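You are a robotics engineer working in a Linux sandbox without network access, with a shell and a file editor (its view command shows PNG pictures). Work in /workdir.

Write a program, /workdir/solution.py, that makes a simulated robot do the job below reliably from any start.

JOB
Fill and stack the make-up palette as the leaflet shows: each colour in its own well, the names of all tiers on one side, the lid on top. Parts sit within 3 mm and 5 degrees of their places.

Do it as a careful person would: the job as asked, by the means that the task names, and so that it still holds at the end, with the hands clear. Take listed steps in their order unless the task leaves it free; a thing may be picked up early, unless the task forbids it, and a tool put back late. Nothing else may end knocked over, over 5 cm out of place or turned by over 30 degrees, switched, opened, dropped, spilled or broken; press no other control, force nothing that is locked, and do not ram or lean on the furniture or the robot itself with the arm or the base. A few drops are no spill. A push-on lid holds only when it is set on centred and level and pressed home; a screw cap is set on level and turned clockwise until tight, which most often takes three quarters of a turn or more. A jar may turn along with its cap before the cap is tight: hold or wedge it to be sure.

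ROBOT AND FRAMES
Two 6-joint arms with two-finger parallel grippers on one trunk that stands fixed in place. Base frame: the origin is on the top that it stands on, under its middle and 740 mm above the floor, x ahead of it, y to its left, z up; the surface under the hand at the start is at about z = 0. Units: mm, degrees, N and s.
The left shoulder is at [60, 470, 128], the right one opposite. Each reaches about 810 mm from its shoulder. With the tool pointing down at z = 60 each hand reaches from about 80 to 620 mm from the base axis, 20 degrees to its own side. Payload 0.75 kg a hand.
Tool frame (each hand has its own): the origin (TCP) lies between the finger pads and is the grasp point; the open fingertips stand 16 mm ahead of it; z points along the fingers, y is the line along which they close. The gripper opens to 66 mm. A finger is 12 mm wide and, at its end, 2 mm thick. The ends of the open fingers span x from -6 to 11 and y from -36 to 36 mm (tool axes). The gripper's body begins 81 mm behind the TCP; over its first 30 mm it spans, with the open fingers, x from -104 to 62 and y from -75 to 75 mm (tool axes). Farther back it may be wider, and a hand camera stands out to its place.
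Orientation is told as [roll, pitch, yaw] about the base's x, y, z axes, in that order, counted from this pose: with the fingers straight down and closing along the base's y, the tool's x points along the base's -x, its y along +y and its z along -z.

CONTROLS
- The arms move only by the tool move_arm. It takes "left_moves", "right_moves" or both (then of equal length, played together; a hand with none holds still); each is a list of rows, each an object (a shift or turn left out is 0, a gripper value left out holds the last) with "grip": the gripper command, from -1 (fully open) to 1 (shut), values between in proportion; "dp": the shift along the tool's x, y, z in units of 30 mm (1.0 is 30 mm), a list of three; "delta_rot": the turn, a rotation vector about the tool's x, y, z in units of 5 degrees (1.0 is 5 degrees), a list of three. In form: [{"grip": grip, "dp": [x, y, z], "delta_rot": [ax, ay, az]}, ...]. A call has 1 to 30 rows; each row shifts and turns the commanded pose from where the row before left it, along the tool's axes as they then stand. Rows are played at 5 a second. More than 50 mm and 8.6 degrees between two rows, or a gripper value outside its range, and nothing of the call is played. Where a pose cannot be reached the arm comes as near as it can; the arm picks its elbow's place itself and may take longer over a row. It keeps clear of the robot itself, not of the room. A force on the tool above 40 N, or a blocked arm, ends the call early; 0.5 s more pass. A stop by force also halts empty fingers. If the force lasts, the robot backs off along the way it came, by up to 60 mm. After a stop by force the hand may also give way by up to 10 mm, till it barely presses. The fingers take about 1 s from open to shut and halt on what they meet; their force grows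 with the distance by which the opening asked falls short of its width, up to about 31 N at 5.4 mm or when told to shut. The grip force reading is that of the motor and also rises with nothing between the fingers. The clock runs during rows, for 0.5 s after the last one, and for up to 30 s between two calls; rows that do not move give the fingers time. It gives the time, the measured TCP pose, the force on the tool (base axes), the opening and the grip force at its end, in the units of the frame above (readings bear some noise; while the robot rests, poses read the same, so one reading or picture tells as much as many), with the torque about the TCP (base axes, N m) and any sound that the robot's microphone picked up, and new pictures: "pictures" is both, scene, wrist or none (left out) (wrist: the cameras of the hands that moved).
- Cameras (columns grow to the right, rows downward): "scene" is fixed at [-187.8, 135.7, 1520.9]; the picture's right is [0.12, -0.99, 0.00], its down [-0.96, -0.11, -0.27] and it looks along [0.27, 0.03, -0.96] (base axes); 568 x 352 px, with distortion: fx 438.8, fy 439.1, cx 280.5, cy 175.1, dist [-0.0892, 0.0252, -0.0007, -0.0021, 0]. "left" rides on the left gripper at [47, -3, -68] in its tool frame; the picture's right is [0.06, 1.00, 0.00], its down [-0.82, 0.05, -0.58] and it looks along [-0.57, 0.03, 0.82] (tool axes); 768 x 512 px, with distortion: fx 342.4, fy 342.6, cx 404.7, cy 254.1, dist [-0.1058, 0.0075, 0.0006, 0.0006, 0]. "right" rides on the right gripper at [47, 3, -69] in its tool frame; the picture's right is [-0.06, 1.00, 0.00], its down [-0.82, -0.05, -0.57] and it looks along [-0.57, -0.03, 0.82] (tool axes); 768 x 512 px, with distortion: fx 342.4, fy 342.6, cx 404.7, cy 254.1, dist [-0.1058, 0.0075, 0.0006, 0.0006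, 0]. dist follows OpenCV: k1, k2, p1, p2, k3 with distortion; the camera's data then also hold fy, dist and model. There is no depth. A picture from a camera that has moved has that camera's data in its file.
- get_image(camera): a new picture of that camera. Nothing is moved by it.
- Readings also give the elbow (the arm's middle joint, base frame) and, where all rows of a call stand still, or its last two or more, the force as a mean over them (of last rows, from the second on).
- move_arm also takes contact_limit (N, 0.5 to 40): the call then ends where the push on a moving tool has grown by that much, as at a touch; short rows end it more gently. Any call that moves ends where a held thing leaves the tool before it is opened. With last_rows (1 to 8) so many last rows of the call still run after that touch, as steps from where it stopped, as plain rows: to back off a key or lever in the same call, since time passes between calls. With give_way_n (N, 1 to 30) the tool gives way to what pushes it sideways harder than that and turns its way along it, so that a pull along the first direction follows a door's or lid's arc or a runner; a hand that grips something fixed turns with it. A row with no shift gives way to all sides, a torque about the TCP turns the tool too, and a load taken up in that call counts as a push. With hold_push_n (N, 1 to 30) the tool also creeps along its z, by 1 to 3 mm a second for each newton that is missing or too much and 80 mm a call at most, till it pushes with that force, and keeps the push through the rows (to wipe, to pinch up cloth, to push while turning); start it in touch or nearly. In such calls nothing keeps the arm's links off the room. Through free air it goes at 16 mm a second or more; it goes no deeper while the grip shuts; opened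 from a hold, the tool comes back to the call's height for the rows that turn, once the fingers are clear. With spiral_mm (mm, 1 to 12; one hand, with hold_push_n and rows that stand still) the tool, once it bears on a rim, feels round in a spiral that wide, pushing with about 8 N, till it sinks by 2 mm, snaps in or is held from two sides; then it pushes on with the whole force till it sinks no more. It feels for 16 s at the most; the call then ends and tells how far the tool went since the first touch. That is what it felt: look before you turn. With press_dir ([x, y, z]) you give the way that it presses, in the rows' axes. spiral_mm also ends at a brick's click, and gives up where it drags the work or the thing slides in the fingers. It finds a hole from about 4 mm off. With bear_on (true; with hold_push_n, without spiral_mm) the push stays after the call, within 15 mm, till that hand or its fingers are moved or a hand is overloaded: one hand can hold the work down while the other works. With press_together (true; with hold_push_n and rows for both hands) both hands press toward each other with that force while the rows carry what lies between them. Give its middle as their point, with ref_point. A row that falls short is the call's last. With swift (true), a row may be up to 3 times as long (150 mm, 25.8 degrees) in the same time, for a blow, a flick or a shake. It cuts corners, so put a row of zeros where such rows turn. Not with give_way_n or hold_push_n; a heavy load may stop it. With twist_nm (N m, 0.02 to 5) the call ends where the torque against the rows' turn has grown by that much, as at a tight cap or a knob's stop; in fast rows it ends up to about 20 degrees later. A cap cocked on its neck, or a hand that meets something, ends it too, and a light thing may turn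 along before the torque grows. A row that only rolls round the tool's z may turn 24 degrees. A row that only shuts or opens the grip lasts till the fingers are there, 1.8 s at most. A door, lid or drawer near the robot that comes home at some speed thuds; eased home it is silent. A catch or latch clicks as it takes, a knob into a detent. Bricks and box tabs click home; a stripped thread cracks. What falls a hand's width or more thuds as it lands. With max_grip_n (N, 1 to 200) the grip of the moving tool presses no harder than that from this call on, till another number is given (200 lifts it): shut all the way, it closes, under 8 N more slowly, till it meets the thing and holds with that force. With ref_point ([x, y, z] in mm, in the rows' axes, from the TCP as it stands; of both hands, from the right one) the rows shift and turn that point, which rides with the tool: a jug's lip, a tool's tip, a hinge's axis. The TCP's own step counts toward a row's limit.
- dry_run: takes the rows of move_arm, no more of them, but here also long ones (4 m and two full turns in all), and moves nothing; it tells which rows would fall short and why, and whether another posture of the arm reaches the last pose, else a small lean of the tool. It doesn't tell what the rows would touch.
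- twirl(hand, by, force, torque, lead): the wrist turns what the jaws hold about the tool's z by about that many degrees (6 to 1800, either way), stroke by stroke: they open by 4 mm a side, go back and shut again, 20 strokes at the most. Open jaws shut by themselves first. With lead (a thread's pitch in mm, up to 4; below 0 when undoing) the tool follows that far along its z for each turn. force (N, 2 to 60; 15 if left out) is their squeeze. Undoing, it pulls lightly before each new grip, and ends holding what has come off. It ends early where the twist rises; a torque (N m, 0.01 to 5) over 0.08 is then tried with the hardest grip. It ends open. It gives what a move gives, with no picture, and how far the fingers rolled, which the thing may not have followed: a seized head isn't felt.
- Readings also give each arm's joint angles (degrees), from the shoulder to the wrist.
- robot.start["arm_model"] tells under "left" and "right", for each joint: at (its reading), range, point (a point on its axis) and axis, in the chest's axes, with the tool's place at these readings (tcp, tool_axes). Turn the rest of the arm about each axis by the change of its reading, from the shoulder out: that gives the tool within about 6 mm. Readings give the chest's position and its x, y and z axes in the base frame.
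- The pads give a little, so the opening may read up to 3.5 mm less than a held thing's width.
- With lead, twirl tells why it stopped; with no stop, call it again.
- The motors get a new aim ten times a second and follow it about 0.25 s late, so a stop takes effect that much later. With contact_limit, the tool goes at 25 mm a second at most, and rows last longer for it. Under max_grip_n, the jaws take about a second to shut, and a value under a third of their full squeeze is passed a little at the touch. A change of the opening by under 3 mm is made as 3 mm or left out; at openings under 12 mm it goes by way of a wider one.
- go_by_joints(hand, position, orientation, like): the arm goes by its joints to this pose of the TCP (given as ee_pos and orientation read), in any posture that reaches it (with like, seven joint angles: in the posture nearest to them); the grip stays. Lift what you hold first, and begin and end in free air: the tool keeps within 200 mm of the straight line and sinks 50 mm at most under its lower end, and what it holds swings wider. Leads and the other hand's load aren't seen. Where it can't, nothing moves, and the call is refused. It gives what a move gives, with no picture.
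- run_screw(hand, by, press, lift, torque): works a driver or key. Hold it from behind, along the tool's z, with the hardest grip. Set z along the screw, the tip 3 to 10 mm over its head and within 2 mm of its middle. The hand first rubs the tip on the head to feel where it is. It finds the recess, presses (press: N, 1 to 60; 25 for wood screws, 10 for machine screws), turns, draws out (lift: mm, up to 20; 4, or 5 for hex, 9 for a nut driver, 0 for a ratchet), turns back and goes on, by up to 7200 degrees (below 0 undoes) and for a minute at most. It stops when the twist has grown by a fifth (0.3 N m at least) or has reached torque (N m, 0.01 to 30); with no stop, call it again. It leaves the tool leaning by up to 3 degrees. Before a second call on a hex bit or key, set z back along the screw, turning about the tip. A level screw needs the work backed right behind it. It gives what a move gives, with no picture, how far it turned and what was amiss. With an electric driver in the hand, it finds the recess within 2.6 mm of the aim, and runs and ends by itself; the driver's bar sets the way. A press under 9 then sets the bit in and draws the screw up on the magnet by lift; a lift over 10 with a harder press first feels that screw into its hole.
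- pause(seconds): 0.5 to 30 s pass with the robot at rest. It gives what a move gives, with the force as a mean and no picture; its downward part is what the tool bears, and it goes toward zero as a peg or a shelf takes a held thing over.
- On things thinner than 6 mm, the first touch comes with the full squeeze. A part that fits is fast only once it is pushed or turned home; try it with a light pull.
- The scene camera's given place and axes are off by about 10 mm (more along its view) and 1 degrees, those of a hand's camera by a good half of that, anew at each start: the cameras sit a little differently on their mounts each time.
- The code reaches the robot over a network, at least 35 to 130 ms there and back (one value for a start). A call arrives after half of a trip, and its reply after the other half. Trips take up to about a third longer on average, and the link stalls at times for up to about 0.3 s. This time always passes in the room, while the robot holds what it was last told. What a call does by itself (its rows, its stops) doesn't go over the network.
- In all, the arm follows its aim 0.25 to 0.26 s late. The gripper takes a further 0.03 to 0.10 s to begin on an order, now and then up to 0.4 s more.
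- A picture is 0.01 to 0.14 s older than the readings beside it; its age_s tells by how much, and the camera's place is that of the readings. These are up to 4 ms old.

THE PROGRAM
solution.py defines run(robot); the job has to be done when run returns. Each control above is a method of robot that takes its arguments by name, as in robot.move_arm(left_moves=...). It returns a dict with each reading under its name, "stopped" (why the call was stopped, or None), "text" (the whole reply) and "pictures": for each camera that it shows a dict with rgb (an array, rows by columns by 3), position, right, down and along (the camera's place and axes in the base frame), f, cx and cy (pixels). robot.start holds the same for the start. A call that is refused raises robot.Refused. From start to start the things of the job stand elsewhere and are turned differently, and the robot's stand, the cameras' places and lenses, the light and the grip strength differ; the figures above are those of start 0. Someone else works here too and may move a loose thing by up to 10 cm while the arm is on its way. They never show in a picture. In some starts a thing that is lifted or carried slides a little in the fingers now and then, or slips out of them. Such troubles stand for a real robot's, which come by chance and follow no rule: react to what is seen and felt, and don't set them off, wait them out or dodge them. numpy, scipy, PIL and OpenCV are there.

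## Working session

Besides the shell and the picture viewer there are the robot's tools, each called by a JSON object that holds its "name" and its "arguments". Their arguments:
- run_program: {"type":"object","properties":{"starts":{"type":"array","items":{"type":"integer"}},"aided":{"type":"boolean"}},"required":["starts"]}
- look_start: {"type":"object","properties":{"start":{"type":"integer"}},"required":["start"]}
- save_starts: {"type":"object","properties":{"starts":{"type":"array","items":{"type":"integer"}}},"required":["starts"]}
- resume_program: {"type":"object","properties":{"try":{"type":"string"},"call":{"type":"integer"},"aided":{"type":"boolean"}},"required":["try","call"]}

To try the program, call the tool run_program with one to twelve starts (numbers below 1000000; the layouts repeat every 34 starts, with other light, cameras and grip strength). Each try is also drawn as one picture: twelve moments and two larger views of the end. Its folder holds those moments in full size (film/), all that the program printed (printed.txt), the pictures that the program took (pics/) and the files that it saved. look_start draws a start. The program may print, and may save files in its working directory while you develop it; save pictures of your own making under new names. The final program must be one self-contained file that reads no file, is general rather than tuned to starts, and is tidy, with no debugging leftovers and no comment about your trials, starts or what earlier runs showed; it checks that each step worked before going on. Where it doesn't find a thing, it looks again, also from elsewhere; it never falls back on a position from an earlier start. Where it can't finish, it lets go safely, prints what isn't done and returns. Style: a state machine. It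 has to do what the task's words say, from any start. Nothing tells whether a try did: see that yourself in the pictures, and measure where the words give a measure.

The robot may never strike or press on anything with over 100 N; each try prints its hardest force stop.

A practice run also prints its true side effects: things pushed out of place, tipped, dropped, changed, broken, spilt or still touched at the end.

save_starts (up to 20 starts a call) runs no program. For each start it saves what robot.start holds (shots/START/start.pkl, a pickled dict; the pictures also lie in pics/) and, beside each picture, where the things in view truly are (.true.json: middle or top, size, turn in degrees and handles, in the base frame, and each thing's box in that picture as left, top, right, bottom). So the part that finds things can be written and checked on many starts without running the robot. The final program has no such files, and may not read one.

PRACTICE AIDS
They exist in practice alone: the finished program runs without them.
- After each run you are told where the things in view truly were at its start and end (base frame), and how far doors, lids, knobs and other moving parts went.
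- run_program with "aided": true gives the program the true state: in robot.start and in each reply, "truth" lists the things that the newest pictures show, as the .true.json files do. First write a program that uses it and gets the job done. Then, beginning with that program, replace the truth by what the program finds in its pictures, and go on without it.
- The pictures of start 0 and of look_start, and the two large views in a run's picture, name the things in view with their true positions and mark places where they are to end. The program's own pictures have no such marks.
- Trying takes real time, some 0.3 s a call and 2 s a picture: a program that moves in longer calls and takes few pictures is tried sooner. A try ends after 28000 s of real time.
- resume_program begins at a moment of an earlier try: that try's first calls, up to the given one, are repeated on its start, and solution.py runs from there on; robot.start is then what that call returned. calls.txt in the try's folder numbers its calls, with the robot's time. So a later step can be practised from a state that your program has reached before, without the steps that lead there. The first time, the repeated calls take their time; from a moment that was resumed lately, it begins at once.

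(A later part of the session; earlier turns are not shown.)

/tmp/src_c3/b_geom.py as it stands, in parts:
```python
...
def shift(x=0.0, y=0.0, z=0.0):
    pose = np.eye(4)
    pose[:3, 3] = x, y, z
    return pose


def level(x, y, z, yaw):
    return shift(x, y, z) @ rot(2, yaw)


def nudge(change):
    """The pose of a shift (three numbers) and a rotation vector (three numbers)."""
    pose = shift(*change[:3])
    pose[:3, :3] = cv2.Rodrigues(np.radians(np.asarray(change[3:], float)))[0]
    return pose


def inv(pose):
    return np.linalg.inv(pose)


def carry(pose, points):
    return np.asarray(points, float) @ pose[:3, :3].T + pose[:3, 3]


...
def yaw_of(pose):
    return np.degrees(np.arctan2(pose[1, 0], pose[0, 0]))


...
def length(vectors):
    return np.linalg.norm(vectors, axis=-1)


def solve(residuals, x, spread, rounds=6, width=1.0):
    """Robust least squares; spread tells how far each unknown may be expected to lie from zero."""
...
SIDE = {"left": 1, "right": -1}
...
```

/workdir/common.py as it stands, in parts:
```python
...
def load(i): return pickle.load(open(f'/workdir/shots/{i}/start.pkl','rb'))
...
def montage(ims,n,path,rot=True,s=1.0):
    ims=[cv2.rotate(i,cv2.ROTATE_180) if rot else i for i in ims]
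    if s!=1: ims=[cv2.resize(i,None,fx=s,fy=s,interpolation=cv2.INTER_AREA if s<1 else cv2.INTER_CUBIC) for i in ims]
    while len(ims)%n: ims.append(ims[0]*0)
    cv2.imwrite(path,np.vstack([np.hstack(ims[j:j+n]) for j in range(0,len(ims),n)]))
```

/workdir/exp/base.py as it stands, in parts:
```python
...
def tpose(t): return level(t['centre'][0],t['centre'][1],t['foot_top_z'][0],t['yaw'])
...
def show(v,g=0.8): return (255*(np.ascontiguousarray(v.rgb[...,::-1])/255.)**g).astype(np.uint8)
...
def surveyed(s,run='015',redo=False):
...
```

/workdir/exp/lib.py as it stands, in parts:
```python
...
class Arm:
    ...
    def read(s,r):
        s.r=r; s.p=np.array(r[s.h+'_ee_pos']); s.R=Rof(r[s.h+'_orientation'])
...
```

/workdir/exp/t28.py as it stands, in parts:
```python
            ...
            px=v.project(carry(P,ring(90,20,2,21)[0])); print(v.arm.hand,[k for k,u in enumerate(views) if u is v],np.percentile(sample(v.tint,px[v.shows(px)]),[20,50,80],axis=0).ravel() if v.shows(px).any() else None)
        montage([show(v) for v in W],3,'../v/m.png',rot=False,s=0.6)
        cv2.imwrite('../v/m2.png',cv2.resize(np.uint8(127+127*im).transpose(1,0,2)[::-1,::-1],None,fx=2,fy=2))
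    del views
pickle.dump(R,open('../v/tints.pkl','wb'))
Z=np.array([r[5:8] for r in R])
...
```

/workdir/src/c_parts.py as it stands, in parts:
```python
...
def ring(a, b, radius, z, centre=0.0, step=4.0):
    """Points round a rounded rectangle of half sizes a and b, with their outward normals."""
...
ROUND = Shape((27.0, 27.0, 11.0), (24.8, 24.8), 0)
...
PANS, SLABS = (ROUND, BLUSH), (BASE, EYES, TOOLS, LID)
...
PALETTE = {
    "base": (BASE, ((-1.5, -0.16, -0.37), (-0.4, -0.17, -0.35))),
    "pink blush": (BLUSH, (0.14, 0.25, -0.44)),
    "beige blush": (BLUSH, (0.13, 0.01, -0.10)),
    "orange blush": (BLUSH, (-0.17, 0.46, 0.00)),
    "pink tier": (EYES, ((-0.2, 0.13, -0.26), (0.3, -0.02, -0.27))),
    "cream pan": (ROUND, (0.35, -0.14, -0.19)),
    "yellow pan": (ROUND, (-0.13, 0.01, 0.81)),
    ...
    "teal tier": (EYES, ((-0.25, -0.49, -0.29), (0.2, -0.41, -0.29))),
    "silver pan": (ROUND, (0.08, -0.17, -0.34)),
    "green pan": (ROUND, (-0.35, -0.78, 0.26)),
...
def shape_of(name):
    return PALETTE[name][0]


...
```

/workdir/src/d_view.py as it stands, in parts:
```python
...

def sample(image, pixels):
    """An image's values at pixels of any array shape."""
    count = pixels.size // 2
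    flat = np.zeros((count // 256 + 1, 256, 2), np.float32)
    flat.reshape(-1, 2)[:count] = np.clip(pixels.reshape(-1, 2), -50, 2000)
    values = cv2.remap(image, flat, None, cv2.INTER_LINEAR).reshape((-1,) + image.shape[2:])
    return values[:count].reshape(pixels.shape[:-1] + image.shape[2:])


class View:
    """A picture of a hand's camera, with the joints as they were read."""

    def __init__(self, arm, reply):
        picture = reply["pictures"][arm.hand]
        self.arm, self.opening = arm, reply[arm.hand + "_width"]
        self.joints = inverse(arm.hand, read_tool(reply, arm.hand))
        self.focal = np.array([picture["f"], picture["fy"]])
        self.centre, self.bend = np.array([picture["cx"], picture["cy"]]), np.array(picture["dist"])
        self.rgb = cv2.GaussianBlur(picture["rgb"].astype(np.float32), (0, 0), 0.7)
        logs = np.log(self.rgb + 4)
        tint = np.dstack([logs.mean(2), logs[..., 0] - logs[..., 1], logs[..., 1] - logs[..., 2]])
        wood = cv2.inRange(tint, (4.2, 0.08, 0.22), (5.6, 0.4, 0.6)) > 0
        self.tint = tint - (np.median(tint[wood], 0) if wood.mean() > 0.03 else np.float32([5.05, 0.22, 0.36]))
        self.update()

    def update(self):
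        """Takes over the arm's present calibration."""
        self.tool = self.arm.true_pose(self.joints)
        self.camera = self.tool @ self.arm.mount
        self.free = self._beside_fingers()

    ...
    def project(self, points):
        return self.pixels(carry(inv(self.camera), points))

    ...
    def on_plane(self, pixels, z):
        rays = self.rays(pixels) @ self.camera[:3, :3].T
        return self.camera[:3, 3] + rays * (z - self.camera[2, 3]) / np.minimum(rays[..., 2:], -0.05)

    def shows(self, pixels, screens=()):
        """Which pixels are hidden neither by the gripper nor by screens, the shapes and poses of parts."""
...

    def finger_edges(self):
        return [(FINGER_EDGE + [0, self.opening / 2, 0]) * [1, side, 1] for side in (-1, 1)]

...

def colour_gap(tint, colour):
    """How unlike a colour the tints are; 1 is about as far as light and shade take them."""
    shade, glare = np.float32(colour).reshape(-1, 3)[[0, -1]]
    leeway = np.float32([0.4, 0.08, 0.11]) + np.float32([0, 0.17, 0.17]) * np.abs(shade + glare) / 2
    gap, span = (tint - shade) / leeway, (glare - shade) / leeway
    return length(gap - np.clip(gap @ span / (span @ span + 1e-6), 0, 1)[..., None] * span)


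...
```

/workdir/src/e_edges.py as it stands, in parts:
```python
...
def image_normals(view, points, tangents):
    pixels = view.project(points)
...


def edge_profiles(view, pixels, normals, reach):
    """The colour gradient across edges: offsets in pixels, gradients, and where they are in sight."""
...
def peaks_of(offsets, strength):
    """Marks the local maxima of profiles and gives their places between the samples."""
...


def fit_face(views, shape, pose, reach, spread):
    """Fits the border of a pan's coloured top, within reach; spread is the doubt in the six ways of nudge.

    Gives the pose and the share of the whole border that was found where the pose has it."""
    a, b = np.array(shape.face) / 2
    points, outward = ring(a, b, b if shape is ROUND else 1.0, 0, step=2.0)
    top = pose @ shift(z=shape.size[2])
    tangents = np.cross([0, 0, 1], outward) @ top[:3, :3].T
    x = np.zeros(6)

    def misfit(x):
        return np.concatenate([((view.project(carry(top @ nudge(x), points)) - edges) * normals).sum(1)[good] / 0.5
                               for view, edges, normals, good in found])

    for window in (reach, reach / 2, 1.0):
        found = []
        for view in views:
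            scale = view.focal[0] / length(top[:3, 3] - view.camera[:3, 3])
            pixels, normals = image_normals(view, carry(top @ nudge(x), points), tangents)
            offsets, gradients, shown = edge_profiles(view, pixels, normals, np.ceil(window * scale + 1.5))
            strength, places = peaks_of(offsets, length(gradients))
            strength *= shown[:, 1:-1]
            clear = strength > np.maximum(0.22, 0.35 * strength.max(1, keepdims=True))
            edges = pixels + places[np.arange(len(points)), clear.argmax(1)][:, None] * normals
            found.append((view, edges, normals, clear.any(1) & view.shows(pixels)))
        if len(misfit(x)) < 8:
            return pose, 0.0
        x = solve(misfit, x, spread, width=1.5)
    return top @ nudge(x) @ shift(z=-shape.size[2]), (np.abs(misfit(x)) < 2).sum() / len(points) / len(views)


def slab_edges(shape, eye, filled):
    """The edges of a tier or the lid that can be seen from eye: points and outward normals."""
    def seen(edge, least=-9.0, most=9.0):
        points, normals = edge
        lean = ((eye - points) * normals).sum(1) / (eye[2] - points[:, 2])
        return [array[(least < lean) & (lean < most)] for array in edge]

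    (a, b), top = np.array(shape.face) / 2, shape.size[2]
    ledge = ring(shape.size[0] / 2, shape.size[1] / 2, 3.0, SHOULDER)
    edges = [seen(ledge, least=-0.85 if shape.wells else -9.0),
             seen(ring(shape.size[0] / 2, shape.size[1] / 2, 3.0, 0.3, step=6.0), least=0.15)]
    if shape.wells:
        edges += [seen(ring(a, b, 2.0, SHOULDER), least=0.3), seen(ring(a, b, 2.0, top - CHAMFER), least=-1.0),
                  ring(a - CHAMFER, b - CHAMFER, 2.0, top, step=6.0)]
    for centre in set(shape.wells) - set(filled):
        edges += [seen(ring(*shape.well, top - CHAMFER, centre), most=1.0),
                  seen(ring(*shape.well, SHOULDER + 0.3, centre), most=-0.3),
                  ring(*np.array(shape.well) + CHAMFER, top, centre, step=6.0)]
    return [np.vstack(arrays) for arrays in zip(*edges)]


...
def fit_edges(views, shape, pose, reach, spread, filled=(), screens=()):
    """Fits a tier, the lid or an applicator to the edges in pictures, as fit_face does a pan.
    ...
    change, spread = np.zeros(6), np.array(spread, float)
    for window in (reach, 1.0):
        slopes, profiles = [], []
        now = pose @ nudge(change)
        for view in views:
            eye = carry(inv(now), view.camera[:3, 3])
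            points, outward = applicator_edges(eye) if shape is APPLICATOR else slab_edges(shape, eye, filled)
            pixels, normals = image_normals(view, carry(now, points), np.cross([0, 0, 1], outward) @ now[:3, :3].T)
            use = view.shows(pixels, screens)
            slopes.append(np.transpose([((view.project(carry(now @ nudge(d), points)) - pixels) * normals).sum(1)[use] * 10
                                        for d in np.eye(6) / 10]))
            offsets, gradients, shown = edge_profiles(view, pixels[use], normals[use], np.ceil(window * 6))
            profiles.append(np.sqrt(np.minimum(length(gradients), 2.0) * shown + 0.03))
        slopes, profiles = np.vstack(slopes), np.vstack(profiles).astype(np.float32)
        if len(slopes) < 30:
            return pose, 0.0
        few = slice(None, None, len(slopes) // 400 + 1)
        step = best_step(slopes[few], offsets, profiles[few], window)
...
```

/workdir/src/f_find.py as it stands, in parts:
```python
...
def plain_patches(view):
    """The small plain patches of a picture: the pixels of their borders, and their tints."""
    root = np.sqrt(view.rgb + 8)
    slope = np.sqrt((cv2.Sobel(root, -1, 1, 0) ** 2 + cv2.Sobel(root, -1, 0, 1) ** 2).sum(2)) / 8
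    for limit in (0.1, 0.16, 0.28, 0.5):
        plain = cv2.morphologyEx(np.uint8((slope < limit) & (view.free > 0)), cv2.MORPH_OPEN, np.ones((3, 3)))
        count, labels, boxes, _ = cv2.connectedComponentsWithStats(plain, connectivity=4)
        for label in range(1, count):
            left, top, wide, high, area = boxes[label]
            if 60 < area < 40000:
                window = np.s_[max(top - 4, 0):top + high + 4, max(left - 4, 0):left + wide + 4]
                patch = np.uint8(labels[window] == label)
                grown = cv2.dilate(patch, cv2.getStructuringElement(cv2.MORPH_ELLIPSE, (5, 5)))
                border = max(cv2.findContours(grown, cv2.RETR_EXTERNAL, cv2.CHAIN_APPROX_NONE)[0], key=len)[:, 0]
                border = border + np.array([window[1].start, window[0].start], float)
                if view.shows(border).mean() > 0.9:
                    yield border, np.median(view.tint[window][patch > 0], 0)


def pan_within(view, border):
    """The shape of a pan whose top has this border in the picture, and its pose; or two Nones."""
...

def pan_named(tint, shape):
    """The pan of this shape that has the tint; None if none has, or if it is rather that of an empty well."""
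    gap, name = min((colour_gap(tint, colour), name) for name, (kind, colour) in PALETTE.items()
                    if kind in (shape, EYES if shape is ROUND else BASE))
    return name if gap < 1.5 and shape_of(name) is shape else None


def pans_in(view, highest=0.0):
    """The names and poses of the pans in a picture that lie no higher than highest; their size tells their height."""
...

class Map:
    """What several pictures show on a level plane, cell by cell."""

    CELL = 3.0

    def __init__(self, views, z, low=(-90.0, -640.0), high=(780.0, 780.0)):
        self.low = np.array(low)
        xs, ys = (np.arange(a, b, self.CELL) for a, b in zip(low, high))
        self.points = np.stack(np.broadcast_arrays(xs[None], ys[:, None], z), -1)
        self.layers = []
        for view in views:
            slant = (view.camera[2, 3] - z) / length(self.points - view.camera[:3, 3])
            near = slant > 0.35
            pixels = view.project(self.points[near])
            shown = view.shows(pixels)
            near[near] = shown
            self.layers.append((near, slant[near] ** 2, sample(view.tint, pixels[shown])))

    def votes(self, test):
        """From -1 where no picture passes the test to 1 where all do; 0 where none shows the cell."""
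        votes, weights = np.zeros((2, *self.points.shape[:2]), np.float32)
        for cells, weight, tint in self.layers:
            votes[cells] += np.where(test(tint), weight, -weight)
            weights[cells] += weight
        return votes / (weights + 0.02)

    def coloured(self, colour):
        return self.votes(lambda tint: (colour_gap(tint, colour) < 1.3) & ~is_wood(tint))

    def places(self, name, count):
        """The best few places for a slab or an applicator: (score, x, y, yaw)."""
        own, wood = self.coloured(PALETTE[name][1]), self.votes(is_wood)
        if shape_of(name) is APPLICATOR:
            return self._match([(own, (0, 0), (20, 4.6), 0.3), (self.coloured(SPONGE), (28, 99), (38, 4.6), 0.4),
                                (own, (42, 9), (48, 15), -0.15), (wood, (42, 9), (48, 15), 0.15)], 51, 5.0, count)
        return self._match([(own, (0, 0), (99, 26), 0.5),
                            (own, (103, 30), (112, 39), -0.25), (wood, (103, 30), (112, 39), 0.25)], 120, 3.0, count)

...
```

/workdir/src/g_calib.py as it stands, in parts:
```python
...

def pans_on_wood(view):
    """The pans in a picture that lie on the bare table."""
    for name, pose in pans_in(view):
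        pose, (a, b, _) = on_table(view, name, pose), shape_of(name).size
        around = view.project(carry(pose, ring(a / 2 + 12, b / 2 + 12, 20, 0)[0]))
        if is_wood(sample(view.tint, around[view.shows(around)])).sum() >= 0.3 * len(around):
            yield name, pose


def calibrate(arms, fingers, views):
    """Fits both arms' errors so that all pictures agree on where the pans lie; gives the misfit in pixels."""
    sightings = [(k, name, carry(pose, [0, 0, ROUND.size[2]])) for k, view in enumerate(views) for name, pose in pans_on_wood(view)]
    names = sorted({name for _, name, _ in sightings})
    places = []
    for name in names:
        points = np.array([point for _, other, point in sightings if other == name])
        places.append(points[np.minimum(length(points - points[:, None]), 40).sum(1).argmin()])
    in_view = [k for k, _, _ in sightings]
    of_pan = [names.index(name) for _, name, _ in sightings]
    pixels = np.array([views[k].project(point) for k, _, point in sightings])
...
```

View /workdir/v/m.png

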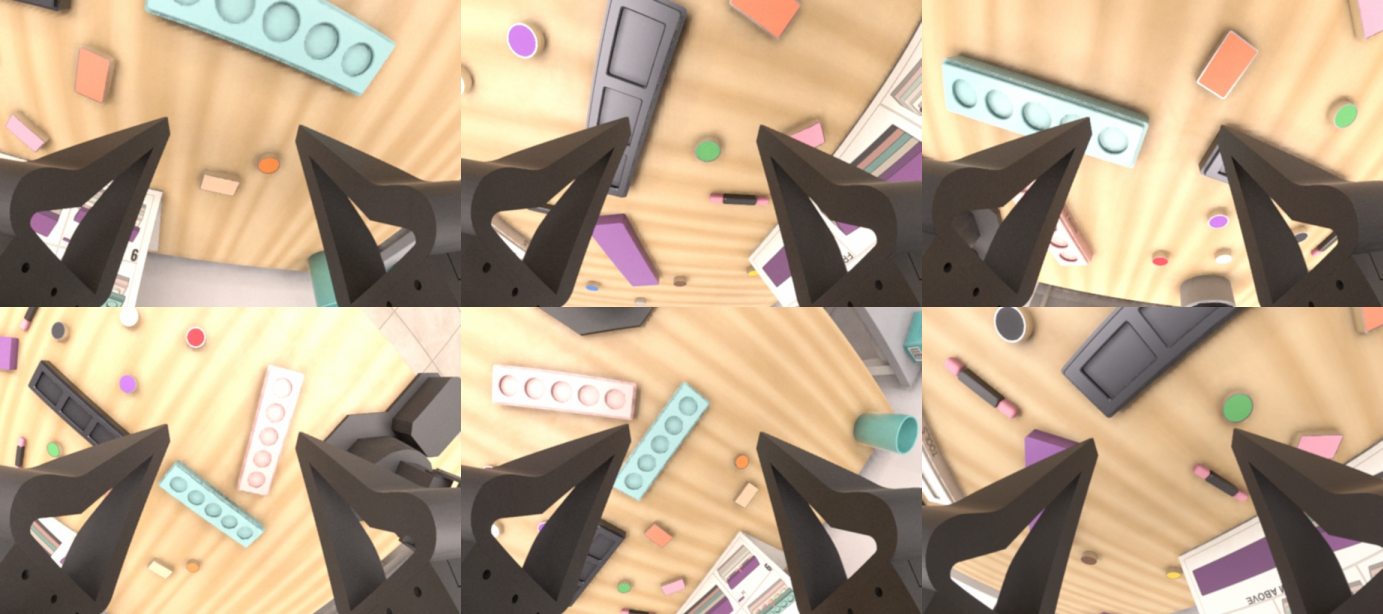

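```bash
cd /workdir/exp; cat > t29.py <<'E'
from base import *
for s in (8,13):
    arms,views,T=surveyed(s)
    for n in ('pink tier','white tier','cream pan','silver pan','teal tier','beige blush'):
        if n not in T: print('no',n); continue
        P=tpose(T[n]); sh=shape_of(n); print(s,n,P[:2,3])
        for k,v in enumerate(views):
            pts=ring(90,20,2,21)[0] if sh in SLABS else ring(7,7,7,11,step=2)[0]
            px=v.project(carry(P,pts)); ok=v.shows(px)
            if ok.mean()<0.7 or length(v.camera[:3,3]-P[:3,3])>420: continue
            pw=v.project(carry(P,ring(sh.size[0]/2+20,sh.size[1]/2+20,20,0)[0])); pw=pw[v.shows(pw)]
            logs=np.log(v.rgb+4); t=np.dstack([logs.mean(2), logs[..., 0] - logs[..., 1], logs[..., 1] - logs[..., 2]])
            print('   ',k,np.median(sample(v.rgb,px[ok]),0).round(),'wood',np.median(sample(v.rgb,pw),0).round(),'ref',(t-v.tint)[0,0],'max',v.rgb.reshape(-1,3).max(0).round(),'slant',round(np.degrees(np.arccos((v.camera[2,3]-11)/length(v.camera[:3,3]-P[:3,3])))))
    del views
out=[]
for i in range(34):
    st=load(i)
    for h in SIDE:
        im=st['pictures'][h]['rgb'].reshape(-1,3).astype(float); l=np.log(im+4); k=(l[:,0]-l[:,1]>0.05)&(l[:,1]-l[:,2]>0.2)&(l.mean(1)>4.2)
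        out.append((np.median(im[k,2]),np.percentile(im[k,2],98),np.median(im[k,0])) if k.sum()>1000 else (0,0,0))
print(np.array(out).reshape(34,6).round().astype(int).T)
E
timeout 560 python t29.py
```

```text
8 pink tier [125. 288.]
    2 [255. 254. 253.] wood [254. 226. 167.] ref [5.33 0.17 0.33] max [255. 255. 255.] slant 20
    12 [255. 254. 249.] wood [254. 222. 170.] ref [5.3  0.21 0.3 ] max [255. 255. 255.] slant 40
    14 [255. 254. 254.] wood [254. 225. 171.] ref [5.24 0.23 0.32] max [255. 255. 255.] slant 24
8 white tier [ 136. -269.]
    18 [255. 254. 253.] wood [237. 195. 145.] ref [5.24 0.2  0.3 ] max [255. 255. 255.] slant 19
    28 [255. 255. 255.] wood [249. 209. 162.] ref [5.27 0.2  0.29] max [255. 255. 255.] slant 42
    30 [250. 250. 251.] wood [236. 196. 150.] ref [5.18 0.21 0.3 ] max [254. 253. 254.] slant 25
8 cream pan [116.  23.]
    2 [254. 254. 255.] wood [254. 244. 179.] ref [5.33 0.17 0.33] max [255. 255. 255.] slant 34
    4 [252. 248. 234.] wood [239. 197. 148.] ref [5.21 0.22 0.31] max [255. 255. 255.] slant 18
    8 [255. 255. 254.] wood [254. 227. 165.] ref [5.32 0.2  0.3 ] max [255. 255. 255.] slant 62
    20 [255. 255. 255.] wood [255. 216. 164.] ref [5.28 0.2  0.29] max [255. 255. 255.] slant 17
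    23 [255. 255. 255.] wood [255. 224. 170.] ref [5.29 0.21 0.3 ] max [255. 255. 255.] slant 44
    24 [255. 254. 254.] wood [254. 219. 168.] ref [5.32 0.2  0.28] max [255. 255. 255.] slant 65
    25 [255. 254. 250.] wood [250. 208. 158.] ref [5.2  0.21 0.3 ] max [255. 255. 253.] slant 42
8 silver pan [ 363. -438.]
    16 [247. 238. 241.] wood [251. 204. 151.] ref [5.26 0.22 0.31] max [255. 255. 255.] slant 36
    28 [229. 218. 220.] wood [235. 191. 142.] ref [5.27 0.2  0.29] max [255. 255. 255.] slant 19
    29 [254. 250. 253.] wood [243. 201. 152.] ref [5.23 0.21 0.29] max [255. 255. 255.] slant 26
    30 [206. 196. 199.] wood [223. 181. 133.] ref [5.18 0.21 0.3 ] max [254. 253. 254.] slant 30
    31 [231. 219. 220.] wood [251. 204. 150.] ref [5.29 0.21 0.3 ] max [255. 255. 255.] slant 38
8 teal tier [281. 299.]
    2 [203. 249. 242.] wood [248. 196. 140.] ref [5.33 0.17 0.33] max [255. 255. 255.] slant 34
    8 [245. 254. 254.] wood [254. 221. 167.] ref [5.32 0.2  0.3 ] max [255. 255. 255.] slant 40
    12 [210. 251. 245.] wood [252. 205. 155.] ref [5.3  0.21 0.3 ] max [255. 255. 255.] slant 29
    13 [254. 254. 254.] wood [254. 226. 173.] ref [5.32 0.19 0.32] max [255. 255. 255.] slant 26
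    14 [193. 237. 230.] wood [234. 184. 134.] ref [5.24 0.23 0.32] max [255. 255. 255.] slant 18
    23 [204. 251. 247.] wood [244. 199. 149.] ref [5.29 0.21 0.3 ] max [255. 255. 255.] slant 56
8 beige blush [475. 301.]
    1 [254. 201. 157.] wood [219. 169. 116.] ref [5.23 0.23 0.33] max [255. 255. 255.] slant 49
    3 [254. 205. 161.] wood [221. 172. 122.] ref [5.19 0.23 0.32] max [255. 255. 252.] slant 66
    11 [254. 233. 184.] wood [254. 210. 159.] ref [5.32 0.2  0.3 ] max [255. 255. 255.] slant 23
    12 [254. 221. 174.] wood [235. 184. 130.] ref [5.3  0.21 0.3 ] max [255. 255. 255.] slant 37
    13 [254. 239. 188.] wood [254. 202. 144.] ref [5.32 0.19 0.32] max [255. 255. 255.] slant 18
    14 [254. 208. 163.] wood [223. 172. 119.] ref [5.24 0.23 0.32] max [255. 255. 255.] slant 38
    25 [253. 206. 163.] wood [219. 172. 122.] ref [5.2  0.21 0.3 ] max [255. 255. 253.] slant 52
13 pink tier [271. 370.]
    1 [235. 183. 178.] wood [192. 154. 114.] ref [4.97 0.21 0.31] max [255. 212. 207.] slant 33
    2 [196. 149. 146.] wood [156. 124.  87.] ref [5.02 0.21 0.3 ] max [255. 244. 235.] slant 37
    12 [231. 184. 180.] wood [185. 151. 115.] ref [5.06 0.2  0.28] max [255. 244. 231.] slant 21
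    14 [227. 177. 173.] wood [184. 149. 110.] ref [5.03 0.21 0.3 ] max [251. 244. 228.] slant 16
    15 [213. 166. 162.] wood [182. 146. 110.] ref [4.97 0.21 0.3 ] max [239. 226. 213.] slant 42
no white tier
13 cream pan [186. 364.]
    2 [215. 197. 171.] wood [169. 135.  97.] ref [5.02 0.21 0.3 ] max [255. 244. 235.] slant 31
    12 [235. 218. 193.] wood [199. 164. 131.] ref [5.06 0.2  0.28] max [255. 244. 231.] slant 30
    14 [242. 224. 196.] wood [199. 163. 125.] ref [5.03 0.21 0.3 ] max [251. 244. 228.] slant 17
    15 [229. 212. 186.] wood [189. 154. 120.] ref [4.97 0.21 0.3 ] max [239. 226. 213.] slant 44
13 silver pan [425. -54.]
    5 [180. 173. 178.] wood [196. 158. 114.] ref [5.01 0.21 0.31] max [255. 250. 242.] slant 30
    6 [155. 149. 154.] wood [175. 141. 101.] ref [5.02 0.21 0.29] max [253. 252. 249.] slant 51
    9 [169. 162. 166.] wood [178. 143. 101.] ref [4.98 0.21 0.29] max [232. 225. 219.] slant 27
    19 [147. 139. 144.] wood [163. 130.  93.] ref [4.97 0.22 0.29] max [251. 243. 241.] slant 43
    24 [165. 158. 164.] wood [183. 146. 105.] ref [5.02 0.21 0.27] max [249. 238. 234.] slant 48
    26 [240. 235. 241.] wood [201. 166. 133.] ref [4.97 0.21 0.28] max [250. 242. 245.] slant 31
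    29 [190. 183. 191.] wood [195. 156. 116.] ref [4.98 0.21 0.28] max [249. 241. 239.] slant 41
13 teal tier [450. 542.]
    15 [140. 180. 179.] wood [175. 145. 106.] ref [4.97 0.21 0.3 ] max [239. 226. 213.] slant 39
13 beige blush [359. 100.]
    1 [226. 180. 144.] wood [198. 159. 114.] ref [4.97 0.21 0.31] max [255. 212. 207.] slant 48
    3 [192. 152. 120.] wood [168. 137.  99.] ref [5.04 0.21 0.3 ] max [254. 225. 220.] slant 42
    4 [190. 150. 119.] wood [164. 131.  92.] ref [5.04 0.2  0.29] max [255. 247. 242.] slant 36
    6 [203. 161. 127.] wood [185. 148. 109.] ref [5.02 0.21 0.29] max [253. 252. 249.] slant 24
    8 [222. 176. 140.] wood [196. 158. 117.] ref [5.05 0.2  0.28] max [250. 250. 251.] slant 37
    9 [199. 158. 125.] wood [176. 140. 101.] ref [4.98 0.21 0.29] max [232. 225. 219.] slant 34
    10 [205. 164. 131.] wood [186. 152. 118.] ref [5.01 0.2  0.27] max [243. 228. 217.] slant 36
    19 [211. 166. 135.] wood [180. 144. 104.] ref [4.97 0.22 0.29] max [251. 243. 241.] slant 36
    20 [218. 171. 138.] wood [187. 149. 106.] ref [5.09 0.21 0.28] max [255. 247. 241.] slant 32
    21 [194. 153. 123.] wood [167. 135.  97.] ref [4.85 0.22 0.31] max [213. 203. 196.] slant 31
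    22 [203. 160. 130.] wood [174. 138. 101.] ref [4.9  0.22 0.29] max [237. 230. 228.] slant 53
    23 [176. 138. 111.] wood [153. 122.  89.] ref [4.88 0.21 0.28] max [210. 198. 190.] slant 32
    25 [190. 149. 119.] wood [167. 133.  96.] ref [4.96 0.21 0.28] max [232. 219. 215.] slant 24
[[115 125  99  87  94 113 123  98 129 126  99 101 113 114 110 100 100 120 109 106 105 106 103  89 131 101 102 101 116 121  97 124 119 118]
 [139 158 125 108 115 141 155 120 157 156 129 123 138 144 136 125 127 147 140 130 127 135 126 116 161 127 126 125 143 147 120 150 153 142]
 [203 220 181 176 183 187 214 182 233 233 187 195 197 196 196 208 189 199 208 197 176 238 172 191 229 190 189 192 202 214 185 200 210 217]
 [106 109 120  93  87 120 117 121 138  94 111 102 130  93  95 118 104 117 104 101  95 120 100  91 129 107 109  98 116 111 101 101 107 117]
 [134 125 148 112 103 144 139 150 163 110 137 127 174 110 120 148 132 143 137 125 121 153 120 118 157 129 132 121 142 136 129 119 128 144]
 [186 181 217 182 164 200 222 235 241 207 204 186 233 161 178 210 189 184 202 186 161 236 174 191 223 197 209 196 203 200 185 158 200 217]]
```

```bash
cd /workdir; grep -h grow runs/011_start2/out.txt | cut -c1-190 | head -12; cd exp; cat > t30.py <<'E'
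from base import *
R=pickle.load(open('../v/tints.pkl','rb'))
for n in PALETTE:
    L=np.array([(r[5]/r[6],r[6]) for r in R if r[1]==n and r[6]<300])
    if len(L): print(n,len(L),np.percentile(100*L[:,0],[0,25,50,75,100]).round(1))
ims=[]
for s in (8,13):
    arms,views,T=surveyed(s); C=[]
    for v in views:
        for n,p in pans_in(v,0):
            d=length(v.camera[:3,3]-p[:3,3])
            if d<260: C.append((d,n,v,p))
    for d,n,v,p in sorted(C,key=lambda c:c[0])[:12]:
        c=v.project(carry(p,[0,0,8])); im=cv2.resize(cv2.getRectSubPix(show(v,1),(100,100),tuple(map(float,c))),None,fx=2.5,fy=2.5,interpolation=cv2.INTER_CUBIC); cv2.putText(im,f'{n} {p[2,3]:.0f} d{d:.0f}',(2,14),0,0.5,(0,0,0)); ims.append(im)
montage(ims,6,'../v/m.png',rot=False)
E
timeout 500 python t30.py
```

```text
 pick q 1.0 1.0 iters 11 miss [ 0.95 -0.69  1.68] [-0.81 -0.44  0.23] 2view [-0.15  0.1   0.55] grow -0.017938254319272224
 closed 25.8 10.2 q 0.7222222222222222 moved [-0.07  0.73  0.01] H [ 2.48 -0.04 18.89] grow -0.0013764153167475889 call 19
 hover 10 T [356.57 305.24   0.12] -90.37 0.67 [0.14 0.1  0.17] held [-0.01  0.01  0.    0.13  0.06  0.  ] 0.7222222222222222 grow 0.01 call 24
 hover 6 T [356.53 305.34   0.11] -90.49 0.64 [0.14 0.1  0.17] held [-0.    0.    0.    0.09  0.03  0.  ] 0.7222222222222222 grow 0.01 call 33
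 pick q 1.0 1.0 iters 3 miss [ 0.2   0.2  -0.16] [-0.16 -0.22 -0.25] 2view [-0.3   0.02  1.1 ] grow -0.15313336954137988
 closed 25.8 10.6 q 0.7222222222222222 moved [-0.06 -0.63 -0.  ] H [ 3.71  0.14 20.29] grow -0.11106298431343614 call 58
 hover 10 T [354.56 309.15   0.06] -89.14 0.66 [0.09 0.06 0.12] held [-0.08  0.03  0.    0.34  0.44  0.  ] 0.7222222222222222 grow -0.09 call 63
 hover 6 T [354.58 309.07   0.14] -89.14 0.67 [0.09 0.06 0.11] held [-0.09  0.04  0.    0.4   0.53 -0.  ] 0.7222222222222222 grow -0.08 call 66
 pick q 1.0 1.0 iters 3 miss [0.2  0.14 0.09] [-0.13 -0.17 -0.18] 2view [ 0.06  0.05 -0.01] grow 0.004557849215775583
 closed 25.8 9.8 q 0.7222222222222222 moved [-0.32 -0.63 -0.  ] H [ 2.75  0.02 21.23] grow 0.028383379971899252 call 78
 hover 10 T [349.11 309.2    0.14] -88.91 0.66 [0.11 0.08 0.15] held [-0.12  0.02  0.    0.07  0.81 -0.  ] 0.7222222222222222 grow 0.12 call 82
 hover 6 T [348.23 310.11  -0.14] -89.47 0.67 [0.11 0.09 0.15] held [-0.14 -0.01  0.   -0.02  1.1  -0.  ] 0.7222222222222222 grow 0.09 call 93
pink blush 23 [-1.7 -0.4  0.4  2.3  5.3]
beige blush 17 [-1.1 -0.8 -0.2  0.6  3.1]
orange blush 13 [-2.7 -1.  -0.7 -0.4  0.6]
cream pan 6 [-4.4  1.6  5.3  7.5  9.3]
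yellow pan 10 [-5.7 -3.7 -1.9 -1.1 -0.1]
orange pan 9 [-3.5 -2.2 -1.6 -0.9 -0.6]
red pan 13 [-3.6 -2.2 -1.6 -1.4  0.7]
brown pan 23 [-4.5 -2.6 -2.  -0.8  4.1]
silver pan 21 [ 0.5  2.6  5.5  6.7 10.2]
green pan 16 [-1.8 -1.3 -0.3  0.5  3.3]
blue pan 10 [-3.2 -1.2  0.4  1.1  1.2]
purple pan 13 [-5.5 -0.7  0.2  1.7  4.5]
black pan 23 [-3.6 -2.1 -1.3 -0.5  2.3]
```

View /workdir/v/m.png

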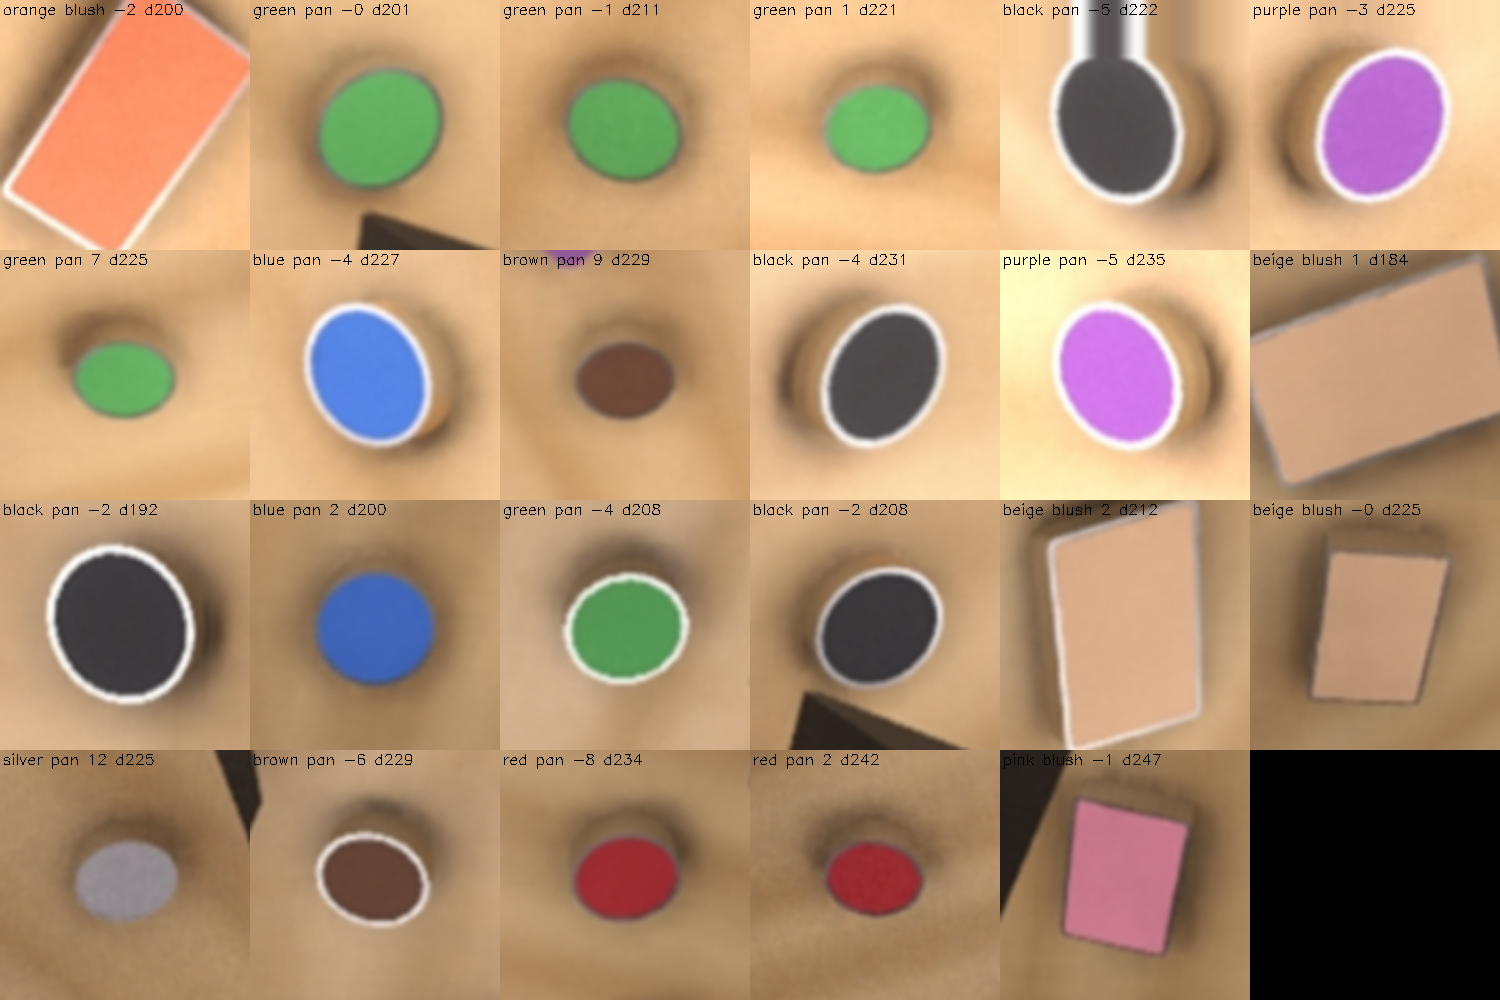

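```bash
cd /workdir; python - <<'E'
p='src/d_view.py'; s=open(p).read()
i=s.index("        logs = np.log(self.rgb + 4)"); j=s.index("        self.update()\n")
s=s[:i]+"        self.wood = wood_in(self.rgb[::4, ::4])\n"+s[j:]
s=s[:s.index('def colour_gap')].rstrip()+'\n'
s=s.replace('''class View:''','''def wood_in(rgb):
    """The logarithms of the table's red, green and blue in a picture."""
    logs = np.log(rgb + 4)
    tint, clipped = logs @ TO_TINT, rgb.max(2) > CLIPPED
    wood = np.all((tint > (4.2, -0.1, 0.22)) & (tint < (5.6, 0.4, 0.6)), 2) & (clipped | (tint[..., 1] > 0.08))
    if np.mean(wood & ~clipped) < 0.02:
        return np.float32([5.3, 5.08, 4.72])
    return np.median((logs - logs[..., 2:])[wood & ~clipped], 0) + np.median(logs[wood, 2])


class View:''')
s=s.replace('''    def finger_edges(self):''','''    def colours(self, points, screens=()):
        """The colours of those points that are in sight."""
        pixels = self.project(points)
        return sample(self.rgb, pixels[self.shows(pixels, screens)])

    def tint(self, rgb, expected):
        """Colours relative to the table; clipped channels are filled in as the expected tint would have them."""
        logs, like = np.log(rgb + 4) - self.wood, np.float32(expected) @ np.linalg.inv(TO_TINT)
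        clipped = rgb > CLIPPED
        light = np.maximum((logs - like).max(-1), np.where(clipped.all(-1), 0, -9))
        return np.where(clipped, like + light[..., None], logs) @ TO_TINT

    def gap(self, rgb, colour):
        """How unlike a part's colour these are; 1 is about as far as light and shade take them."""
        shade, glare = np.float32(colour).reshape(-1, 3)[[0, -1]]
        leeway = np.float32([0.4, 0.08, 0.11]) + np.float32([0, 0.17, 0.17]) * np.abs(shade + glare) / 2
        gap, span = (self.tint(rgb, glare) - shade) / leeway, (glare - shade) / leeway
        return length(gap - np.clip(gap @ span / (span @ span + 1e-6), 0, 1)[..., None] * span)

    def is_wood(self, rgb):
        return np.all(np.abs(self.tint(rgb, (0, 0, 0)) - (-0.12, 0.015, 0.01)) < (0.53, 0.075, 0.13), -1) & (rgb[..., 2] < CLIPPED)

    def finger_edges(self):''')
s=s.replace('''

def sample(''','''TO_TINT = np.float32([[1 / 3, 1, 0], [1 / 3, -1, 1], [1 / 3, 0, -1]])
CLIPPED = 249


def sample(''',1)
open(p,'w').write(s)

p='src/e_edges.py'; s=open(p).read()
i=s.index('def fit_face'); j=s.index('def slab_edges')
s=s[:i]+'''def fit_face(views, shape, pose, reach, spread):
    """Fits the border of a pan's top, within reach; spread is the doubt in the six ways of nudge.

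    The border is that of the colour or, where that is as pale as the rim, the rim's outer one.
    Gives the pose and the share of the whole border that was found where the pose has it."""
    a, b = np.array(shape.face) / 2
    points, outward = ring(a, b, b if shape is ROUND else 1.0, 0, step=2.0)
    top = pose @ shift(z=shape.size[2])
    tangents = np.cross([0, 0, 1], outward) @ top[:3, :3].T
    change = np.zeros(6)

    def misfit(x, rim):
        border = carry(top @ nudge(x), points + rim * outward)
        return np.concatenate([((view.project(border) - edges) * normals).sum(1)[good] / 0.5
                               for view, edges, normals, good in found])

    def fitted(rim):
        x = solve(lambda x: misfit(x, rim), change, spread, width=1.5)
        return np.log1p((misfit(x, rim) / 1.5) ** 2).sum() + ((x / spread) ** 2).sum(), rim, x

    for window in (reach, reach / 2 + 0.5, 1.5):
        found = []
        for view in views:
            scale = view.focal[0] / length(top[:3, 3] - view.camera[:3, 3])
            pixels, normals = image_normals(view, carry(top @ nudge(change), points), tangents)
            offsets, gradients, shown = edge_profiles(view, pixels, normals, np.ceil(window * scale + 1.5))
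            strength, places = peaks_of(offsets, length(gradients))
            strength *= shown[:, 1:-1]
            clear = strength > np.maximum(0.22, 0.35 * strength.max(1, keepdims=True))
            edges = pixels + places[np.arange(len(points)), clear.argmax(1)][:, None] * normals
            found.append((view, edges, normals, clear.any(1) & view.shows(pixels)))
        if len(misfit(change, 0.0)) < 8:
            return pose, 0.0
        _, rim, change = min(fitted(0.0), fitted(shape.size[1] / 2 - b))
    share = (np.abs(misfit(change, rim)) < 2).sum() / len(points) / len(views)
    return top @ nudge(change) @ shift(z=-shape.size[2]), share


'''+s[j:]
s=s.replace('''            use = view.shows(pixels, screens)
''','''            use = view.shows(pixels, screens) & (sample(view.rgb, pixels).min(1) < CLIPPED + 4) | False
''') if 0 else s
open(p,'w').write(s)

p='src/c_parts.py'; s=open(p).read()
s=s.replace('''(ROUND, (0.35, -0.14, -0.19))''','''(ROUND, (0.35, -0.15, -0.18))''').replace('''(ROUND, (0.08, -0.17, -0.34))''','''(ROUND, ((0.05, -0.17, -0.33), (0.2, -0.17, -0.33)))''')
open(p,'w').write(s)

p='src/f_find.py'; s=open(p).read()
s=s.replace("the pixels of their borders, and their tints","the pixels of their borders, and their colours").replace("np.median(view.tint[window][patch > 0], 0)","np.median(view.rgb[window][patch > 0], 0)")
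i=s.index('def pan_named'); j=s.index('class Map')
s=s[:i]+'''def colour_gaps(view, rgb, shape):
    """How unlike each part a pan of this shape and colour is."""
    return np.array([view.gap(rgb, colour) if kind is shape else 9.0 for kind, colour in PALETTE.values()])


def pans_in(view, highest=0.0):
    """The pans in a picture that lie no higher than highest, as their size tells: shapes, poses and colour gaps."""
    eye, pans = view.camera[:3, 3], []
    for border, rgb in plain_patches(view):
        shape, pose = pan_within(view, border)
        if shape and -0.3 * eye[2] < pose[2, 3] < highest + 0.2 * eye[2]:
            gaps = colour_gaps(view, rgb, shape)
            if gaps.min() < 1.3 and all(length(view.project(pose[:3, 3]) - view.project(p[:3, 3])) > 8 for _, p, _ in pans):
                pose, share = fit_face([view], shape, pose, 2.5, (3, 3, 10, 3, 3, 5))
                if share > 0.75:
                    pans.append((shape, pose, gaps))
    return pans


def on_table(view, shape, pose):
    """A pan's pose, moved along the line of sight till it lies on the table."""
    top = view.on_plane(view.project(carry(pose, [0, 0, shape.size[2]])), shape.size[2])
    return level(*top[:2], 0, yaw_of(pose))


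def pans_on_table(view):
    """The pans in a picture that have the bare table round them: poses and colour gaps."""
    for shape, pose, gaps in pans_in(view):
        pose = on_table(view, shape, pose)
        around = ring(shape.size[0] / 2 + 16, shape.size[1] / 2 + 16, 25, 0)[0]
        if view.is_wood(view.colours(carry(pose, around))).sum() >= 0.3 * len(around):
            yield pose, gaps


'''+s[j:]
s=s.replace("self.layers.append((near, slant[near] ** 2, sample(view.tint, pixels[shown])))","self.layers.append((view, near, slant[near] ** 2, sample(view.rgb, pixels[shown])))")
s=s.replace("for cells, weight, tint in self.layers:","for view, cells, weight, rgb in self.layers:").replace("np.where(test(tint), weight","np.where(test(view, rgb), weight")
s=s.replace("lambda tint: (colour_gap(tint, colour) < 1.3) & ~is_wood(tint)","lambda view, rgb: (view.gap(rgb, colour) < 1.3) & ~view.is_wood(rgb)").replace("self.votes(is_wood)","self.votes(View.is_wood)")
open(p,'w').write(s)

p='src/g_calib.py'; s=open(p).read()
i=s.index('def pans_on_wood'); j=s.index('def calibrate')
s=s[:i]+s[j:]
s=s.replace("sightings = [(k, name, carry(pose, [0, 0, ROUND.size[2]])) for k, view in enumerate(views) for name, pose in pans_on_wood(view)]",
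"""sightings = [(k, gaps.argmin(), carry(pose, [0, 0, ROUND.size[2]]))
                 for k, view in enumerate(views) for pose, gaps in pans_on_table(view)]""")
open(p,'w').write(s)
E
cd exp; cat > t27.py <<'E'
from base import *
N=list(PALETTE)
for s in map(int,sys.argv[1:]):
    arms,views,T=surveyed(s); t0=time.time(); S=[(p,g) for v in views for p,g in pans_on_table(v)]; t1=time.time()
    print(s,len(S),round(t1-t0,1))
    for n in ('cream pan','silver pan'):
        if n in T: print('  ',n,[tuple(g[[5,11]].round(1).tolist()) for p,g in S if length(p[:2,3]-T[n]['centre'][:2])<9])
    P=np.array([p[:2,3] for p,g in S]); print('   lone',[(N[g.argmin()],*p[:2,3].round().tolist()) for p,g in S if (length(P-p[:2,3])<5).sum()<2])
    ch=Map(views,6); print('   app',[round(float(f[0]),2) for f in ch.places('first applicator',3)])
    ch=Map(views,20)
    for n in PALETTE:
        if shape_of(n) in SLABS:
            out=[]
            for sc,x,y,yaw in ch.places(n,3):
                if sc<0.3: continue
                P=level(x,y,0,yaw); W=sorted([v for v in views if v.shows(v.project(carry(P,[[-60,0,20],[0,0,20],[60,0,20]]))).sum()>1],key=lambda v:length(v.camera[:3,3]-P[:3,3]))[:3]
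                P2,q=fit_edges(W,shape_of(n),P,4,(4,4,.01,.01,.01,3)) if W else (P,0)
                out.append(f'{sc:.2f} ({x:.0f},{y:.0f}) q{q:.2f}')
            print('  ',n,T[n]['centre'][:2] if n in T else '',*out,sep='  ')
    print('   t',round(time.time()-t1,1))
    del views,ch
E
timeout 560 python t27.py 8 6 13
```

```text
8 121 6.6
   cream pan [(0.8, 0.6), (0.0, 0.0), (0.0, 0.2), (0.0, 0.1), (0.0, 0.1), (0.2, 0.4)]
   silver pan [(1.4, 0.2), (1.3, 0.1), (1.3, 0.1), (1.2, 0.2), (1.3, 0.2), (1.3, 0.4), (1.0, 0.2), (1.1, 0.1), (1.2, 0.1)]
   lone [('silver pan', 128.0, 290.0), ('black pan', 725.0, -248.0)]
   app [0.92, 0.82, 0.4]
    base  [283.0, 30.0]  0.87 (285,32) q0.69  0.71 (282,11) q0.50  0.70 (285,53) q0.51
    pink tier  [125.0, 288.0]  0.70 (129,290) q0.70  0.69 (135,-268) q0.34  0.56 (111,281) q0.36
    teal tier  [281.0, 299.0]  0.81 (285,299) q0.67  0.68 (282,278) q0.38  0.67 (285,320) q0.37
    white tier  [136.0, -269.0]  0.91 (138,-268) q0.61  0.73 (123,-250) q0.46  0.73 (153,-286) q0.47
    lid    0.84 (318,-220) q0.76  0.69 (327,-238) q0.65  0.69 (309,-202) q0.58
   t 11.0
6 121 7.4
   cream pan [(0.2, 1.0), (0.1, 0.5), (0.2, 0.8), (0.1, 0.3), (0.3, 0.9), (0.2, 0.8), (0.2, 0.7), (0.0, 0.5), (0.2, 0.9), (0.1, 0.9)]
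   silver pan [(1.2, 0.4), (1.1, 0.2), (1.0, 0.2), (1.0, 0.2), (1.2, 0.1), (1.2, 0.3), (1.1, 0.1), (1.1, 0.1), (1.0, 0.2), (1.1, 0.1)]
   lone []
   app [0.88, 0.83, 0.26]
    base  [197.0, -57.0]  0.88 (195,-55) q0.75  0.71 (180,-73) q0.56  0.69 (210,-40) q0.62
    pink tier  [178.0, 222.0]  0.81 (174,221) q0.70  0.68 (183,203) q0.41  0.66 (165,239) q0.41
    teal tier  [376.0, 195.0]  0.80 (372,194) q0.71  0.63 (393,197) q0.48  0.61 (351,194) q0.45
    white tier  [204.0, -317.0]  0.89 (204,-316) q0.72  0.76 (201,-295) q0.60  0.74 (204,-337) q0.59
    lid    0.88 (477,-358) q0.83  0.72 (456,-361) q0.68  0.70 (498,-355) q0.68
   t 10.9
13 116 7.0
   cream pan [(0.4, 1.2), (0.5, 1.3), (0.3, 1.2), (0.2, 1.1), (0.3, 1.2), (0.2, 1.1), (0.2, 1.1)]
   silver pan [(1.4, 0.3), (1.2, 0.1), (1.3, 0.0), (1.1, 0.1), (1.2, 0.0), (1.3, 0.1), (1.3, 0.2), (1.1, 0.1), (1.1, 0.8), (1.0, 0.2), (1.2, 0.1)]
   lone [('brown pan', 250.0, 267.0)]
   app [0.89, 0.79, 0.25]
    base  [149.0, 226.0]  0.83 (147,224) q0.72  0.68 (156,206) q0.56  0.67 (138,242) q0.61
    pink tier  [271.0, 370.0]  0.85 (267,368) q0.69  0.71 (270,389) q0.35  0.69 (267,347) q0.37
    teal tier  [450.0, 542.0]  0.83 (447,539) q0.77  0.67 (426,539) q0.43  0.65 (468,539) q0.44
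    white tier    0.87 (252,-130) q0.64  0.71 (249,-109) q0.53  0.70 (252,-151) q0.54
    lid    0.85 (339,-238) q0.83  0.69 (342,-259) q0.62  0.69 (336,-217) q0.66
   t 10.7
```

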